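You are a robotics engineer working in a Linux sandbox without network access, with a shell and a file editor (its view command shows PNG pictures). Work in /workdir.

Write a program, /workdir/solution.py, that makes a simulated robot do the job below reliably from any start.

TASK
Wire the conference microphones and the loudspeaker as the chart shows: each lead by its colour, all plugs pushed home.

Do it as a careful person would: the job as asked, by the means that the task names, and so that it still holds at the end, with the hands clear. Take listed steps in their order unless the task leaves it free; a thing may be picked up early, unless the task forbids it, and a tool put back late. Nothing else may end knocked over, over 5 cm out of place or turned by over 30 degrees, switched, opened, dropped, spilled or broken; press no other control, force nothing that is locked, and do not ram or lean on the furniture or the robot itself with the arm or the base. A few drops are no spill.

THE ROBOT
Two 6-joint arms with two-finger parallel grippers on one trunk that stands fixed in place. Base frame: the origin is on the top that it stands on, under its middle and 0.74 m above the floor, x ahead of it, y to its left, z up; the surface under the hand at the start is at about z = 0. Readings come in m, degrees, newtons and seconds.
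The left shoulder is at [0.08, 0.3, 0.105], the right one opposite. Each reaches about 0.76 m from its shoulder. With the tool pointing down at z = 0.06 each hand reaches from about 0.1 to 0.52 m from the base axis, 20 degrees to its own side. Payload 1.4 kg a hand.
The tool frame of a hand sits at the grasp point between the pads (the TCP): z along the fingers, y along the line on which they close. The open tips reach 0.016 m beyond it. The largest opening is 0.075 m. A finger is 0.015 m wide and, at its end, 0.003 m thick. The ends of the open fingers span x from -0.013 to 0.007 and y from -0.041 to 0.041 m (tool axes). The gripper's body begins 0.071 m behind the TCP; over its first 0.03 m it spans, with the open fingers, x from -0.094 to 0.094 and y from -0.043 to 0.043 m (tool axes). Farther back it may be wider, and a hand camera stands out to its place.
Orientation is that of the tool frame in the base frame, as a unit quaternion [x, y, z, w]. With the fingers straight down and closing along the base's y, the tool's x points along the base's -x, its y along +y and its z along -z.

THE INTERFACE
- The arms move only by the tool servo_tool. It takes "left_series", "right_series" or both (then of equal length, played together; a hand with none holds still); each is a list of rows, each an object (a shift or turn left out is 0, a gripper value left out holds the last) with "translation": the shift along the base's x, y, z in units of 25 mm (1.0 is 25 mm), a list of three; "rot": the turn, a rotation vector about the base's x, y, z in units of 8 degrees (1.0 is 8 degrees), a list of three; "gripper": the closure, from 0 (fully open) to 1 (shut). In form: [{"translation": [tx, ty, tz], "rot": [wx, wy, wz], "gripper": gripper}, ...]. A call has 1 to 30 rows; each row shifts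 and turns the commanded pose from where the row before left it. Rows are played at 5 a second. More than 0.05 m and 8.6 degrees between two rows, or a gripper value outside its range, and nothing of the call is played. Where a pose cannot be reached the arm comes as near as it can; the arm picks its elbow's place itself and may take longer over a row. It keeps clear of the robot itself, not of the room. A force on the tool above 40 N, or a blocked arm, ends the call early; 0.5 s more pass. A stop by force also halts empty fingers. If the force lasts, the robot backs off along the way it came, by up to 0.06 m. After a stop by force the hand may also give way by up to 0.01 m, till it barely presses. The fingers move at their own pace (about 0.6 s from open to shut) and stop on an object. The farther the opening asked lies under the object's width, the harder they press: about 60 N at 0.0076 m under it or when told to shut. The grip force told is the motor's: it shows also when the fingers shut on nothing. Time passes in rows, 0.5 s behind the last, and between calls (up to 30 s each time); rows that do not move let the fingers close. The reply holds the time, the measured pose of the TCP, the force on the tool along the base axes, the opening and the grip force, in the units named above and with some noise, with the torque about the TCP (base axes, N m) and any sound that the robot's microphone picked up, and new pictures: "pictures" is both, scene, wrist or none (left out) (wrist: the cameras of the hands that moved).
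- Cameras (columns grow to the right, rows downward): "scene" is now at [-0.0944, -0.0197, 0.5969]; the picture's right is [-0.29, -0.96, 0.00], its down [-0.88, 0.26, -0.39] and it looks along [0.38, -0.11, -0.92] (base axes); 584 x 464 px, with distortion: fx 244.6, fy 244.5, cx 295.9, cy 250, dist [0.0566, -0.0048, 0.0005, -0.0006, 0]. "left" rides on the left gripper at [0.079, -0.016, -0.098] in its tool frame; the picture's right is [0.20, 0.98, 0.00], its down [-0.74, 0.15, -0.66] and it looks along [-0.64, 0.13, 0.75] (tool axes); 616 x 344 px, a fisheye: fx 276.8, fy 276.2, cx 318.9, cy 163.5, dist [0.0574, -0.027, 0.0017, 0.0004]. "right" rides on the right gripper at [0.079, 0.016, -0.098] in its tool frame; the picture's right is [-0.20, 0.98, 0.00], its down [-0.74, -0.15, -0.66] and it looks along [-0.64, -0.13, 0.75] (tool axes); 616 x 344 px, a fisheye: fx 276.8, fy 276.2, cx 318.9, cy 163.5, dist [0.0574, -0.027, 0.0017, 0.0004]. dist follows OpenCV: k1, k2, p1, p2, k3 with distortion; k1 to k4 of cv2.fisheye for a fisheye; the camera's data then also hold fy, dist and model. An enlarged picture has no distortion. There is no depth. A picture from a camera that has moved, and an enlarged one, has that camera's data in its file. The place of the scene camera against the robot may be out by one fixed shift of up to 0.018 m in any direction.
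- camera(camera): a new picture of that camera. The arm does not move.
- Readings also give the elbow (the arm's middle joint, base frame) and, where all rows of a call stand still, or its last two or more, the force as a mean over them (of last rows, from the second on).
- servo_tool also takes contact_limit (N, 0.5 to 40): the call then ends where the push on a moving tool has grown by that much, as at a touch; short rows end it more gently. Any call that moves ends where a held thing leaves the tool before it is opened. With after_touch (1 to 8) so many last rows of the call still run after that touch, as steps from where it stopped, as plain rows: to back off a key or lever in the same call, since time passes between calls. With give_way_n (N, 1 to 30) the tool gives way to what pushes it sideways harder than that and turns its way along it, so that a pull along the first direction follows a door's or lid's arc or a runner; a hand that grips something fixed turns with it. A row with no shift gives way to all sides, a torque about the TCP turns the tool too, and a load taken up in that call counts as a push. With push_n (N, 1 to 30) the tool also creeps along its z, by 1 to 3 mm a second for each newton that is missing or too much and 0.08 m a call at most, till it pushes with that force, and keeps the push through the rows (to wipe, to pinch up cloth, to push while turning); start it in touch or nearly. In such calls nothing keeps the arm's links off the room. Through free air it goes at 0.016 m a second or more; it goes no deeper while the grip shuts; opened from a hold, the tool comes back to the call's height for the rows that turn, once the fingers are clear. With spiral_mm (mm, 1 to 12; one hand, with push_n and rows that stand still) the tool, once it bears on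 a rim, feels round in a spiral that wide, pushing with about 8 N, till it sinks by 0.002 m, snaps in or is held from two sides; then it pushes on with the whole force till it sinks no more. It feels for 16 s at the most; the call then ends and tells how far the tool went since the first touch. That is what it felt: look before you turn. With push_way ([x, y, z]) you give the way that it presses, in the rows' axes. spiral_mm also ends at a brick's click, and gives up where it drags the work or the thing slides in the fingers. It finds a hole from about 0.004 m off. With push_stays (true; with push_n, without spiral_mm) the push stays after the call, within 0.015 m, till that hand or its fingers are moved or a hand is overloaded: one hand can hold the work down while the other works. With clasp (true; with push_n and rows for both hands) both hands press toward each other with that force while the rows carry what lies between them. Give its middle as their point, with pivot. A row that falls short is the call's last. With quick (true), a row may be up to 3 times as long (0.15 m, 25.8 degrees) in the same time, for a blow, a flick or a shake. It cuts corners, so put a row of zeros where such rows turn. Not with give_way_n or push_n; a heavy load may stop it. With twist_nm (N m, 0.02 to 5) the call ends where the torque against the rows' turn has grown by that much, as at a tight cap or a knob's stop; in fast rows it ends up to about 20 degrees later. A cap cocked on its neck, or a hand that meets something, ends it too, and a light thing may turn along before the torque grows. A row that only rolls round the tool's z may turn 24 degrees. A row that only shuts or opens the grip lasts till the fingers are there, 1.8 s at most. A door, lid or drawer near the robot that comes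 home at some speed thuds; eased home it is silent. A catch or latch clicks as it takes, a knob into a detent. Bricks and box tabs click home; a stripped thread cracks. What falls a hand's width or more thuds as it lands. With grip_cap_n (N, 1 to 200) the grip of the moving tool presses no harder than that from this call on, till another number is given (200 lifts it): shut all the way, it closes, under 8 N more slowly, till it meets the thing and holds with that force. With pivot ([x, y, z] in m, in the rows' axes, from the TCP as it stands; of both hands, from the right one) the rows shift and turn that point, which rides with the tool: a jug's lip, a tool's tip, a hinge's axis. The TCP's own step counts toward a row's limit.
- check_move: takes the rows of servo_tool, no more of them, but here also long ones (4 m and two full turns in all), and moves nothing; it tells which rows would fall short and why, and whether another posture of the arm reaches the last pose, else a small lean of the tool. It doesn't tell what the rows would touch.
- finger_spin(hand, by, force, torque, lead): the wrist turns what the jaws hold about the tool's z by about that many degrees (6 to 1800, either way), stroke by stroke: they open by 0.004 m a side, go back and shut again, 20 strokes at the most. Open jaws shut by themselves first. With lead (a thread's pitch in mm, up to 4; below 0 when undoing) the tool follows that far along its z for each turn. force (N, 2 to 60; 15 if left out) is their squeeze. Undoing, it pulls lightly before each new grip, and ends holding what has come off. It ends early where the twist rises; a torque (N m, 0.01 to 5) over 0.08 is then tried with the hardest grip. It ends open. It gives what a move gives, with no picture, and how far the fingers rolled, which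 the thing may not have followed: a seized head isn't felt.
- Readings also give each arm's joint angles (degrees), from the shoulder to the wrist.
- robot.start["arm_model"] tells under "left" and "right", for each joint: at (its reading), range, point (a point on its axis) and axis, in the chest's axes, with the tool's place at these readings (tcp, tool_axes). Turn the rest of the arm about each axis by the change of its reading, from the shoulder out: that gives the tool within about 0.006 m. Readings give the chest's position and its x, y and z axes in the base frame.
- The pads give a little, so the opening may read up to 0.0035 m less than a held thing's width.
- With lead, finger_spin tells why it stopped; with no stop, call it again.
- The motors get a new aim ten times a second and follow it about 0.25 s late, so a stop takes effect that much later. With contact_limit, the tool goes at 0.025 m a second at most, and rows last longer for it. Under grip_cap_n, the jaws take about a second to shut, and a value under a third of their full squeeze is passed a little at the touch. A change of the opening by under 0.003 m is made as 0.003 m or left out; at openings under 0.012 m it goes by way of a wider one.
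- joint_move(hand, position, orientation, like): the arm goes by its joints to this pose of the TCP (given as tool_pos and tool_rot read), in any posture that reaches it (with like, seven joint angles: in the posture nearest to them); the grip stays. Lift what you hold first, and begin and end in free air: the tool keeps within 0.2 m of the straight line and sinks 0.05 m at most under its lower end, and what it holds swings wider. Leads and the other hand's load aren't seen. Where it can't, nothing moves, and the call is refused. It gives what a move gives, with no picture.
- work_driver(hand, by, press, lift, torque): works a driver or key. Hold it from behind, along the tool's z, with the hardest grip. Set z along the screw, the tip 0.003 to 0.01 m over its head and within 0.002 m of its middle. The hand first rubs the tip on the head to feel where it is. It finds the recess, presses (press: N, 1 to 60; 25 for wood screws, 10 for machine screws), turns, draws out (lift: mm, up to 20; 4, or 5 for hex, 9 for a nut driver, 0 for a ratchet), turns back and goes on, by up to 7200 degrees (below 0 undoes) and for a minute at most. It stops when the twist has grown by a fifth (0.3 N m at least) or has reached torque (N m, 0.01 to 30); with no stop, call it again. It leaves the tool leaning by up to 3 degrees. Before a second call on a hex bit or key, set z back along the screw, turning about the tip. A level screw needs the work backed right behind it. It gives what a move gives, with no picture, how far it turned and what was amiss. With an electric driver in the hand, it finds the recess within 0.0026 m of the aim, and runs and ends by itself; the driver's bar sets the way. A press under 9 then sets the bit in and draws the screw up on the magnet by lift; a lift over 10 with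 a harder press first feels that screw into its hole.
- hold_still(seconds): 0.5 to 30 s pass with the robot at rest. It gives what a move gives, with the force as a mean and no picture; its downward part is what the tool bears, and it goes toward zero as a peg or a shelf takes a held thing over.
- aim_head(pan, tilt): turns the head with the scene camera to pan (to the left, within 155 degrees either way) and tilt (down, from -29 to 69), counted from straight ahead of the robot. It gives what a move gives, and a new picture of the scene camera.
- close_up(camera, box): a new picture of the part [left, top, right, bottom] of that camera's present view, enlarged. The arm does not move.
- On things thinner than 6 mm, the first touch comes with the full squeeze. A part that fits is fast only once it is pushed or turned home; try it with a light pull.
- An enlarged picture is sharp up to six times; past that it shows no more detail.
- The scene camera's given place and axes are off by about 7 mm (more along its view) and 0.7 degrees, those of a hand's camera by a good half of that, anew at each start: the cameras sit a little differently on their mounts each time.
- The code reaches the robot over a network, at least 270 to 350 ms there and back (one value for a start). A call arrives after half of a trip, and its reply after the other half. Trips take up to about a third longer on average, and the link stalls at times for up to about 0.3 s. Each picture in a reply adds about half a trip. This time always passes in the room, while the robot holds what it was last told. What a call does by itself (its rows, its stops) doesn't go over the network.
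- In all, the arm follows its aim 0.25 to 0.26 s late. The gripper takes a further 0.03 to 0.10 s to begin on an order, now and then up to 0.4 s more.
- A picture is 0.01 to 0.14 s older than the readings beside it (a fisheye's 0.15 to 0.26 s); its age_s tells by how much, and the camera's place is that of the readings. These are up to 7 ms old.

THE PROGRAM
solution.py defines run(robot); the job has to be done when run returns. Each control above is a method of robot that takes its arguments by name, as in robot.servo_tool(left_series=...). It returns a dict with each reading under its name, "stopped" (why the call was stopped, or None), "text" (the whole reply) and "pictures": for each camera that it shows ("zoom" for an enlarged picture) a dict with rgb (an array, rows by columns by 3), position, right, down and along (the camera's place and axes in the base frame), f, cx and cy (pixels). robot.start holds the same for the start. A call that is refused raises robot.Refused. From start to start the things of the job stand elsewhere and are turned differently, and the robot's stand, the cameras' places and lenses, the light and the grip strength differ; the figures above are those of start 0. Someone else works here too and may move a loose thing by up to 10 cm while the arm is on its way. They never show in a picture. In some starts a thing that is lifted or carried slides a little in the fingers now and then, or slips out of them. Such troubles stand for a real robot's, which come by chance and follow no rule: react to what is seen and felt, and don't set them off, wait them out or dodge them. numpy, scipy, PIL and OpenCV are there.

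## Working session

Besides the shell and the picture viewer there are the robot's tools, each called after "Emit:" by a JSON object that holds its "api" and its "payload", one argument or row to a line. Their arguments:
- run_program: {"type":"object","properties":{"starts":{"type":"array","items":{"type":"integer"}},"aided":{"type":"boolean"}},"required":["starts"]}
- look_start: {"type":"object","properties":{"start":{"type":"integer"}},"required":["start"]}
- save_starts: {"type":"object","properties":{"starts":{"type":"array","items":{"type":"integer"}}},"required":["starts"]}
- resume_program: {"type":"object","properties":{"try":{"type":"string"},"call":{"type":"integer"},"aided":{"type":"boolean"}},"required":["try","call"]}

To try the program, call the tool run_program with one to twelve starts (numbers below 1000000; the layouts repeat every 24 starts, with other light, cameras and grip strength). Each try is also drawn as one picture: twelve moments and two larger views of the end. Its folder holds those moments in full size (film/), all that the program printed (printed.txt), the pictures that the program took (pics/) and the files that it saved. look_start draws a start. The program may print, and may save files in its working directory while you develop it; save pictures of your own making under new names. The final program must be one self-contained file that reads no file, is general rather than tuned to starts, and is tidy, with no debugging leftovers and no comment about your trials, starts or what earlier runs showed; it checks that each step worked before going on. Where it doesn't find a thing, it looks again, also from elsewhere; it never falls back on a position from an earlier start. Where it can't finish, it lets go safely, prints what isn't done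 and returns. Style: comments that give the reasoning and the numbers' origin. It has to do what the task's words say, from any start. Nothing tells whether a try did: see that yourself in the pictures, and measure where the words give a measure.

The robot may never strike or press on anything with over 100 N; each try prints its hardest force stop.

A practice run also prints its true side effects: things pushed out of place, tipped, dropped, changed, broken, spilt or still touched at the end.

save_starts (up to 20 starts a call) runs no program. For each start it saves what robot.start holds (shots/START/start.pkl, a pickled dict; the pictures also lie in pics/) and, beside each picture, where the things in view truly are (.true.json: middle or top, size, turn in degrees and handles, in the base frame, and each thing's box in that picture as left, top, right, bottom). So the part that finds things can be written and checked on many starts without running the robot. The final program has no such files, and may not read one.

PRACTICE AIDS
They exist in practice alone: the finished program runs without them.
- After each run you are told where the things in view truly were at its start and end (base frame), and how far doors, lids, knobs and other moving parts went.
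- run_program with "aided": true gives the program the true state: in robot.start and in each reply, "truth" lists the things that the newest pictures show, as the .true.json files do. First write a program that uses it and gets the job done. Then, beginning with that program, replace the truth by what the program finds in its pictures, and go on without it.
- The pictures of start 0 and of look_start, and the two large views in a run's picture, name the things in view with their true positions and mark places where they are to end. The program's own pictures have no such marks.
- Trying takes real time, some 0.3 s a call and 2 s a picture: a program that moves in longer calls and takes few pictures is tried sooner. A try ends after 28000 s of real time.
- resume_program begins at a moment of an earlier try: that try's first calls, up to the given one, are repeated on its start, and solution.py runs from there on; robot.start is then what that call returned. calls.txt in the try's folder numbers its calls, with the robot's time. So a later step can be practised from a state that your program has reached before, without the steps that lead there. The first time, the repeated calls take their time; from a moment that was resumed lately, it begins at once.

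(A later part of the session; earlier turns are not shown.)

```bash
cd /workdir && (timeout 550 python3 t32.py 2 3 4 5 6 7 8 9 10 11 12 > /tmp/a.txt & timeout 550 python3 t32.py 13 14 15 16 17 18 19 21 22 23 > /tmp/b.txt; wait); cat /tmp/a.txt /tmp/b.txt | sed -E 's/lean //g; s/ d-0//; s/\| wait[^|]*//; s/ +/ /g' | cut -c1-150
```

```text
2 w l 1,3 r 5,inf | pick 0.0 20 nose inf | re 0.4 0.2 | out [28 21 1] y-98 B 0.0 210 | meet 0.1 [37 21 12] y-72 d-1 L10 3s
2 r l 3,1 r 3,2 | pick 0.0 20 nose 3.2 | re 1.2 0.3 | out [30 7 1] y-98 B 0.0 210 | meet 0.8 [35 5 13] y-100 d-1 L13 3s
2 b l 3,inf r 3,3 | pick 0.0 20 nose 3.1 | re 1.1 0.3 | out [30 -7 1] y101 B 0.0 210 | meet 0.4 [ 33 -10 12] y92 d-10 L13 3s
2 y l inf,inf r 3,3 | pick 0.0 20 nose inf | re 1.3 0.8 | out [ 28 -24 1] y111 B 0.0 210 | meet 0.3 [ 41 -26 12] y64 d-4 L9 2s
3 w l 1,3 r 3,inf | pick 0.0 20 nose 5.1 | re 0.3 0.3 | out [28 18 1] y-111 B 0.0 210 | meet 0.1 [34 9 12] y-96 d-3 L9 3s
3 r l 3,1 r 3,1 | pick 0.0 20 nose 5.6 | re 1.2 0.3 | out [32 5 1] y-107 B 0.0 210 | meet 1.2 [29 -2 12] y-130 d2 L13 2s
3 b l 3,inf r 3,3 | pick 0.0 20 nose 4.5 | re 1.2 0.3 | out [ 30 -13 1] y98 B 0.0 210 | meet 0.3 [ 36 -15 12] y82 d-9 L11 2s
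3 y l inf,inf r 3,3 | pick 0.5 10 nose inf | re 1.3 0.6 | out [ 27 -24 1] y111 B 0.0 210 | meet 0.3 [ 38 -31 12] y54 d-5 L11 2s
4 w l 1,3 r 5,inf | pick 0.0 20 nose inf | re 0.3 0.3 | out [31 19 1] y-105 B 0.0 210 | meet 0.1 [38 20 12] y-74 d0 L10 2s
4 r l 3,1 r 3,2 | pick 0.0 20 nose 8.4 | re 1.2 0.3 | out [29 2 1] y-99 B 0.0 210 | meet 1.1 [28 0 12] y-127 d1 L13 2s
4 b l 3,inf r 3,3 | pick 0.0 20 nose 3.7 | re 1.0 0.3 | out [ 26 -12 1] y104 B 0.0 210 | meet 0.4 [35 -9 12] y94 d-9 L10 2s
4 y l inf,inf r 3,3 | pick 1.0 0 nose inf | re 2.4 0.5 | out [ 27 -25 1] y110 B 0.0 210 | meet 0.3 [ 36 -24 12] y65 d-7 L11 3s
5 w l 1,3 r 5,inf | pick 0.5 10 nose inf | re 0.6 0.5 | out [29 24 1] y-110 B 0.0 210 | meet 0.1 [42 25 12] y-66 d-2 L12 2s
5 r l 3,1 r 3,2 | pick 0.0 20 nose 7.5 | re 1.2 0.3 | out [31 10 1] y-103 B 0.0 210 | meet 1.2 [27 0 12] y-131 d1 L14 2s
5 b l 3,inf r 3,3 | pick 0.0 20 nose 3.4 | re 1.0 0.3 | out [ 29 -11 1] y98 B 0.0 210 | meet 1.0 [28 -8 12] y125 d-4 L13 2s
5 y l inf,inf r 3,3 | pick 0.0 20 nose inf | re 1.3 0.4 | out [ 29 -23 1] y110 B 0.0 210 | meet 0.4 [ 36 -23 12] y67 d-6 L10 2s
6 w l 1,3 r 5,inf | pick 0.0 20 nose inf | re 0.6 0.6 | out [28 24 1] y-110 B 0.0 210 | meet 0.1 [40 20 12] y-75 d-1 L8 2s
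6 r l 3,1 r 3,2 | pick 0.0 20 nose 4.4 | re 1.2 0.3 | out [30 14 1] y-100 B 0.0 210 | meet 0.9 [32 7 12] y-98 d-4 L17 2s
6 b l 3,4 r 3,3 | pick 0.0 20 nose inf | re 1.0 0.3 | out [29 -9 1] y97 B 0.0 210 | meet 1.0 [26 -5 12] y127 d-9 L14 2s
6 y l inf,inf r 3,3 | pick 0.5 10 nose inf | re 1.4 0.5 | out [ 26 -25 1] y110 B 0.0 210 | meet 0.4 [ 36 -15 12] y83 d-7 L7 2s
7 w l 1,3 r 5,inf | pick 0.0 20 nose inf | re 0.3 0.4 | out [25 20 1] y-100 B 0.0 210 | meet 0.2 [36 14 12] y-85 d-1 L8 2s
7 r l 3,1 r 3,2 | pick 0.0 20 nose 5.2 | re 1.2 0.3 | out [30 9 1] y-100 B 0.0 210 | meet 1.2 [27 1 12] y-130 d1 L14 2s
7 b l 3,inf r 3,3 | pick 0.0 20 nose 9.9 | re 1.2 0.3 | out [30 -9 1] y101 B 0.0 210 | meet 1.0 [28 -6 12] y126 d-10 L12 2s
7 y l inf,inf r 3,3 | pick 0.0 20 nose inf | re 1.2 0.3 | out [ 31 -22 1] y108 B 0.0 210 | meet 0.3 [ 40 -21 12] y73 d-6 L6 2s
8 w l 1,3 r 5,inf | pick 1.0 0 nose inf | re 0.7 0.3 | out [28 24 1] y-111 B 0.0 210 | meet 0.1 [36 21 12] y-71 d-2 L12 3s
8 r l 3,1 r 3,2 | pick 0.0 20 nose 3.8 | re 1.2 0.3 | out [29 10 1] y-102 B 0.0 210 | meet 0.9 [34 4 12] y-101 d2 L14 3s
8 b l 3,inf r 3,3 | pick 0.0 20 nose 2.9 | re 1.2 0.2 | out [ 29 -13 1] y94 B 0.0 210 | meet 0.4 [ 37 -12 12] y89 d-10 L11 2s
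8 y l inf,inf r 3,3 | pick 0.8 10 nose inf | re 1.1 0.5 | out [ 26 -25 1] y110 B 0.0 210 | meet 0.2 [ 39 -29 12] y57 d-6 L13 2s
9 w l 1,3 r 5,inf | pick 0.0 20 nose inf | re 0.5 0.8 | out [28 24 1] y-111 B 0.0 210 | meet 0.2 [38 18 12] y-79 d-1 L8 2s
9 r l 3,1 r 3,2 | pick 0.0 20 nose 9.3 | re 1.0 0.3 | out [30 12 1] y-101 B 0.0 210 | meet 0.9 [34 6 12] y-98 d-4 L15 2s
9 b l 3,inf r 3,3 | pick 0.0 20 nose 3.9 | re 1.2 0.3 | out [ 29 -13 1] y99 B 0.0 210 | meet 0.3 [ 36 -11 12] y90 d-9 L11 2s
9 y l inf,inf r 3,3 | pick 1.9 350 nose inf | re 2.4 0.5 | out [ 26 -25 1] y109 B 0.0 210 | meet 0.3 [ 40 -22 12] y71 d-8 L6 3s
10 w l 1,3 r inf,inf | pick 0.0 20 nose inf | re 0.5 0.6 | out [27 25 1] y-111 B 0.0 210 | meet 0.1 [37 20 12] y-75 d-2 L8 2s
10 r l 3,1 r 3,3 | pick 0.0 20 nose 4.1 | re 1.2 0.3 | out [30 14 1] y-101 B 0.0 210 | meet 0.3 [32 7 12] y-97 d-4 L14 2s
10 b l 3,3 r 3,3 | pick 0.0 20 nose 2.7 | re 1.0 0.3 | out [30 -3 1] y100 B 0.0 210 | meet 0.4 [33 -7 12] y99 d-9 L13 2s
10 y l inf,inf r 3,3 | pick 0.1 20 nose inf | re 1.3 0.4 | out [ 28 -24 1] y111 B 0.0 210 | meet 0.3 [ 43 -27 12] y64 d-6 L14 2s
11 w l 1,3 r 4,inf | pick 0.5 10 nose inf | re 0.5 0.4 | out [29 24 1] y-110 B 0.0 210 | meet 0.1 [38 24 12] y-68 d-0 L12 3s
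11 r l 3,1 r 3,2 | pick 0.0 20 nose inf | re 1.2 0.3 | out [30 11 1] y-100 B 0.0 210 | meet 1.1 [28 2 12] y-124 d1 L14 2s
11 b l 3,inf r 3,3 | pick 0.0 20 nose 3.9 | re 1.2 0.3 | out [ 29 -14 1] y102 B 0.0 210 | meet 0.3 [ 34 -12 12] y89 d-9 L13 3s
11 y l inf,inf r 3,3 | pick 0.0 20 nose inf | re 1.3 0.6 | out [ 26 -25 1] y110 B 0.0 210 | meet 0.3 [ 41 -23 12] y70 d-7 L6 2s
12 w l 1,3 r 5,inf | pick 0.0 20 nose inf | re 0.6 1.1 | out [29 24 1] y-110 B 0.0 210 | meet 0.2 [38 24 12] y-67 d-0 L13 3s
12 r l 3,1 r 3,2 | pick 0.0 20 nose 4.6 | re 1.0 0.3 | out [30 10 1] y-100 B 0.0 210 | meet 1.2 [28 1 12] y-129 d-0 L14 2s
12 b l 3,inf r 3,3 | pick 0.0 20 nose 2.9 | re 1.2 0.4 | out [22 -8 1] y101 B 0.0 210 | meet 0.3 [ 33 -11 12] y93 d-9 L13 2s
12 y l inf,inf r 3,3 | pick 0.5 10 nose inf | re 1.9 0.6 | out [ 27 -24 1] y111 B 0.0 210 | meet 0.3 [ 39 -28 12] y62 d-6 L11 2s
13 w l 1,3 r 5,inf | pick 0.0 20 nose inf | re 0.3 0.3 | out [27 22 1] y-98 B 0.0 210 | meet 0.1 [38 20 12] y-75 d-2 L10 3s
13 r l 3,1 r 3,2 | pick 0.0 20 nose 4.5 | re 0.9 0.4 | out [30 4 1] y-101 B 0.0 210 | meet 1.1 [27 1 12] y-129 d2 L13 2s
13 b l 3,4 r 3,3 | pick 0.0 20 nose 3.9 | re 1.2 0.3 | out [ 29 -13 1] y99 B 0.0 210 | meet 1.0 [28 -6 12] y126 d-8 L11 3s
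13 y l inf,inf r 3,3 | pick 1.0 0 nose inf | re 2.4 0.6 | out [ 26 -25 1] y111 B 0.0 210 | meet 0.3 [ 39 -24 12] y67 d-5 L8 3s
14 w l 1,3 r 3,inf | pick 0.0 20 nose inf | re 0.4 0.2 | out [29 20 1] y-112 B 0.0 210 | meet 0.2 [37 14 12] y-86 d-0 L10 2s
14 r l 3,1 r 3,1 | pick 0.0 20 nose 6.8 | re 1.0 0.3 | out [30 3 1] y-99 B 0.0 210 | meet 1.2 [29 -3 12] y-132 d1 L13 2s
14 b l 3,inf r 3,3 | pick 0.0 20 nose inf | re 1.2 0.3 | out [ 32 -21 1] y105 B 0.0 210 | meet 0.3 [ 39 -18 12] y77 d-7 L12 2s
14 y l inf,inf r 3,3 | pick 1.9 350 nose inf | re 2.5 0.5 | out [ 26 -25 1] y108 B 0.0 210 | meet 0.2 [ 39 -27 12] y61 d-5 L8 3s
15 w l 1,3 r 5,inf | pick 0.0 20 nose inf | re 0.4 0.4 | out [29 24 1] y-109 B 0.0 210 | meet 0.2 [36 19 12] y-75 d1 L10 2s
15 r l 3,1 r 3,2 | pick 0.0 20 nose inf | re 1.2 0.3 | out [31 16 1] y-104 B 0.0 210 | meet 1.2 [27 1 12] y-128 d1 L14 2s
15 b l 3,inf r 3,3 | pick 0.0 20 nose 2.8 | re 1.1 0.3 | out [28 -8 1] y100 B 0.0 210 | meet 0.3 [ 35 -11 12] y89 d-9 L12 2s
15 y l inf,inf r 3,3 | pick 0.0 20 nose inf | re 1.3 0.4 | out [ 26 -25 1] y109 B 0.0 210 | meet 0.3 [ 38 -18 12] y78 d-6 L7 2s
16 w l 1,3 r 5,inf | pick 0.0 20 nose inf | re 0.3 0.3 | out [27 20 1] y-95 B 0.0 210 | meet 0.1 [37 13 12] y-87 d0 L7 2s
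16 r l 3,1 r 3,2 | pick 0.0 20 nose 4.2 | re 1.0 0.3 | out [30 3 1] y-97 B 0.0 210 | meet 1.2 [28 1 12] y-129 d1 L14 2s
16 b l 3,inf r 3,3 | pick 0.0 20 nose 1.8 | re 1.2 0.3 | out [ 27 -10 1] y93 B 0.0 210 | meet 0.3 [ 37 -14 12] y85 d-8 L13 2s
16 y l inf,inf r 3,3 | pick 0.0 20 nose inf | re 1.1 0.4 | out [ 28 -24 1] y111 B 0.0 210 | meet 0.3 [ 40 -25 12] y66 d-4 L9 2sTraceback (most recent call last):
  File "/workdir/t32.py", line 4, in <module>
    b,PL=world(s)
         ~~~~~^^^
  File "/workdir/t14.py", line 19, in world
    b.mark_row()
    ~~~~~~~~~~^^
  File "/workdir/lib.py", line 1056, in mark_row
    spots = np.array([unit.pose[:3, 3] for unit in self.units.values()])
                      ~~~~~~~~~^^^^^^^
TypeError: 'NoneType' object is not subscriptable
```

```bash
cd /workdir && for s in 18 19 21 22 23; do timeout 550 python3 t32.py $s 2>&1 | tail -4; done | sed -E 's/lean //g; s/ d-0//; s/\| wait[^|]*//; s/ +/ /g' | cut -c1-150; cat truthlib.py; cat dev.py | head -40
```

```text
18 w l 1,3 r inf,inf | pick 0.8 10 nose inf | re 0.6 0.6 | out [26 25 1] y-110 B 0.0 210 | meet 0.2 [37 20 12] y-73 d2 L9 2s
18 r l 3,1 r 3,3 | pick 0.0 20 nose 4.0 | re 1.2 0.3 | out [30 9 1] y-99 B 0.0 210 | meet 0.5 [32 8 12] y-96 d-3 L15 2s
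18 b l 3,3 r 3,3 | pick 0.0 20 nose 3.1 | re 1.0 0.3 | out [30 -7 1] y100 B 0.0 210 | meet 1.0 [27 -2 12] y132 d-9 L13 2s
18 y l inf,inf r 3,3 | pick 0.0 20 nose inf | re 1.2 0.3 | out [ 26 -21 1] y103 B 0.0 210 | meet 0.3 [ 40 -25 12] y66 d-4 L13 2s
19 w l 1,3 r 3,inf | pick 0.0 20 nose 3.7 | re 0.4 0.2 | out [25 16 1] y-112 B 0.0 210 | meet 0.1 [39 15 12] y-84 d1 L8 2s
19 r l 3,1 r 3,1 | pick 0.0 20 nose 3.3 | re 1.0 0.5 | out [30 -1 1] y-101 B 0.0 210 | meet 1.2 [28 -2 12] y-137 d4 L14 2s
19 b l 3,inf r 3,3 | pick 0.0 20 nose inf | re 1.2 0.3 | out [ 28 -18 1] y98 B 0.0 210 | meet 0.3 [ 36 -13 12] y88 d-8 L8 2s
19 y l inf,inf r 3,3 | pick 0.6 10 nose inf | re 1.4 0.7 | out [ 27 -25 1] y110 B 0.0 210 | meet 0.3 [ 38 -24 12] y66 d-7 L7 2s
21 w l 1,3 r inf,inf | pick 0.0 20 nose inf | re 0.9 2.2 | out [27 25 1] y-111 B 0.0 210 | meet 0.2 [38 21 12] y-75 d-2 L7 3s
21 r l 3,1 r 3,inf | pick 0.0 20 nose inf | re 1.2 0.3 | out [31 13 1] y-102 B 0.0 210 | meet 0.2 [33 11 12] y-89 d-4 L13 2s
21 b l 3,3 r 3,3 | pick 0.0 20 nose 4.8 | re 1.2 0.3 | out [32 -7 1] y107 B 0.0 210 | meet 1.0 [27 -1 12] y135 d-10 L14 3s
21 y l 3,inf r 3,3 | pick 1.0 0 nose 2.4 | re 2.4 0.5 | out [ 27 -22 1] y117 B 0.0 210 | meet 0.3 [ 37 -18 12] y77 d-8 L12 3s
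22 w l 1,3 r 4,inf | pick 0.5 10 nose inf | re 0.5 0.2 | out [31 22 1] y-108 B 0.0 210 | meet 0.2 [37 17 12] y-80 d0 L12 3s
22 r l 3,1 r 3,1 | pick 0.3 20 nose 6.6 | re 1.0 2.7 | out [30 11 1] y98 B 0.0 210 | meet 1.0 [28 0 12] y137 d-8 L13 2s
22 b l 4,inf r 3,3 | pick 0.0 20 nose 3.9 | re 1.2 0.3 | out [ 28 -12 1] y98 B 0.0 210 | meet 0.4 [ 35 -14 12] y86 d-10 L10 2s
22 y l inf,inf r 3,3 | pick 0.0 20 nose inf | re 1.4 1.4 | out [ 26 -25 1] y110 B 0.0 210 | meet 0.3 [ 41 -25 12] y66 d-7 L4 2s
23 w l 2,4 r inf,inf | pick 0.3 20 nose inf | re 1.5 3.1 | out [27 25 1] y-112 B 0.0 210 | meet 0.7 [46 25 12] y-86 d-0 L13 3s
23 r l 3,1 r inf,inf | pick 0.0 20 nose inf | re 1.5 2.6 | out [27 24 1] y-114 B 0.0 210 | meet 0.4 [36 10 12] y-92 d-4 L10 2s
23 b l 3,3 r inf,inf | pick 0.0 20 nose 3.6 | re 1.3 1.6 | out [24 9 1] y-139 B 0.0 210 | meet 0.4 [34 8 12] y-95 d-9 L13 2s
23 y l 3,3 r inf,inf | pick 1.0 0 nose 2.1 | re 2.6 2.5 | out [17 -3 1] y-130 B 1.4 198 | meet 1.0 [12 -2 12] y-156 d-3 L14 4s
import json,numpy as np
def things(s):
    seen={}
    for c in ['scene','left','right']:
        for t in json.load(open(f'/workdir/shots/{s%24}/pics/000_{c}.true.json'))['things']:
            seen[(t['name'],tuple(t['centre']))]=t
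    return list(seen.values())
import json,numpy as np,cv2,glob
def load(f):
    f=f[:-4] if f.endswith('.png') else f
    p=json.load(open(f+'.json'));p={k:(np.array(v) if isinstance(v,list) else v) for k,v in p.items()}
    p['rgb']=cv2.imread(f+'.png')[:,:,::-1].copy();return p
def proj(p,P):
    d=np.asarray(P)-p['position'];z=d@p['along']
    return np.stack([p['cx']+p['f']*(d@p['right'])/z,p['cy']+p['f']*(d@p['down'])/z],-1)
def rect(p,x0,x1,y0,y1,z,res):
    X,Y=np.meshgrid(np.arange(x1,x0,-res),np.arange(y1,y0,-res),indexing='ij')
    uv=proj(p,np.stack([X,Y,0*X+z],-1)).astype(np.float32)
    return cv2.remap(p['rgb'],uv[...,0],uv[...,1],cv2.INTER_CUBIC)
def save(f,im): cv2.imwrite(f,im[:,:,::-1] if im.ndim==3 else im)
def last(k=1): return sorted(glob.glob('/workdir/runs/*'))[-k]
def plot(series,w=420,h=260,title='',dots=False):
    """series: list of (x,y)"""
    im=np.full((h,w,3),255,np.uint8);X=np.concatenate([np.ravel(s[0]) for s in series]);Y=np.concatenate([np.ravel(s[1]) for s in series])
    x0,x1,y0,y1=X.min(),X.max()+1e-9,Y.min(),Y.max()+1e-9
    C=[(200,0,0),(0,0,220),(0,150,0),(200,130,0),(150,0,150),(0,150,150)]
    for k,(x,y) in enumerate(series):
        P=np.stack([40+(np.array(x)-x0)/(x1-x0)*(w-50),h-20-(np.array(y)-y0)/(y1-y0)*(h-35)],1).astype(np.int32)
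        if not dots: cv2.polylines(im,[P],False,C[k%6],1,cv2.LINE_AA)
        for p in P: cv2.circle(im,tuple(map(int,p)),1,C[k%6],-1)
    for t,p in ((f'{y1:.3g}',(0,20)),(f'{y0:.3g}',(0,h-20)),(f'{x0:.3g}',(35,h-5)),(f'{x1:.3g}',(w-45,h-5)),(title,(w//2-30,12))): cv2.putText(im,t,p,0,.4,(0,0,0))
    return im
import pickle,os
def readlog(d):
    out=[]
    with open(d+'/log.pkl','rb') as f:
        while True:
            try: out.append(pickle.load(f))
            except EOFError: break
    zs=sorted(glob.glob(d+'/pics/*_zoom.png'),key=lambda f:int(os.path.basename(f).split('_')[0]))
    es=[e for e in out if e['name']=='close_up']
    for e,z in zip(es,zs[len(zs)-len(es):] if len(zs)>=len(es) else zs): e['file']=z
    return out
def toolof(e,h):
    from scipy.spatial.transform import Rotation
    T=np.eye(4);T[:3,3]=e['r'][h+'_tool_pos'];T[:3,:3]=Rotation.from_quat(e['r'][h+'_tool_rot']).as_matrix();return T
def tile(ims,cols,out=None,scale=1):
```

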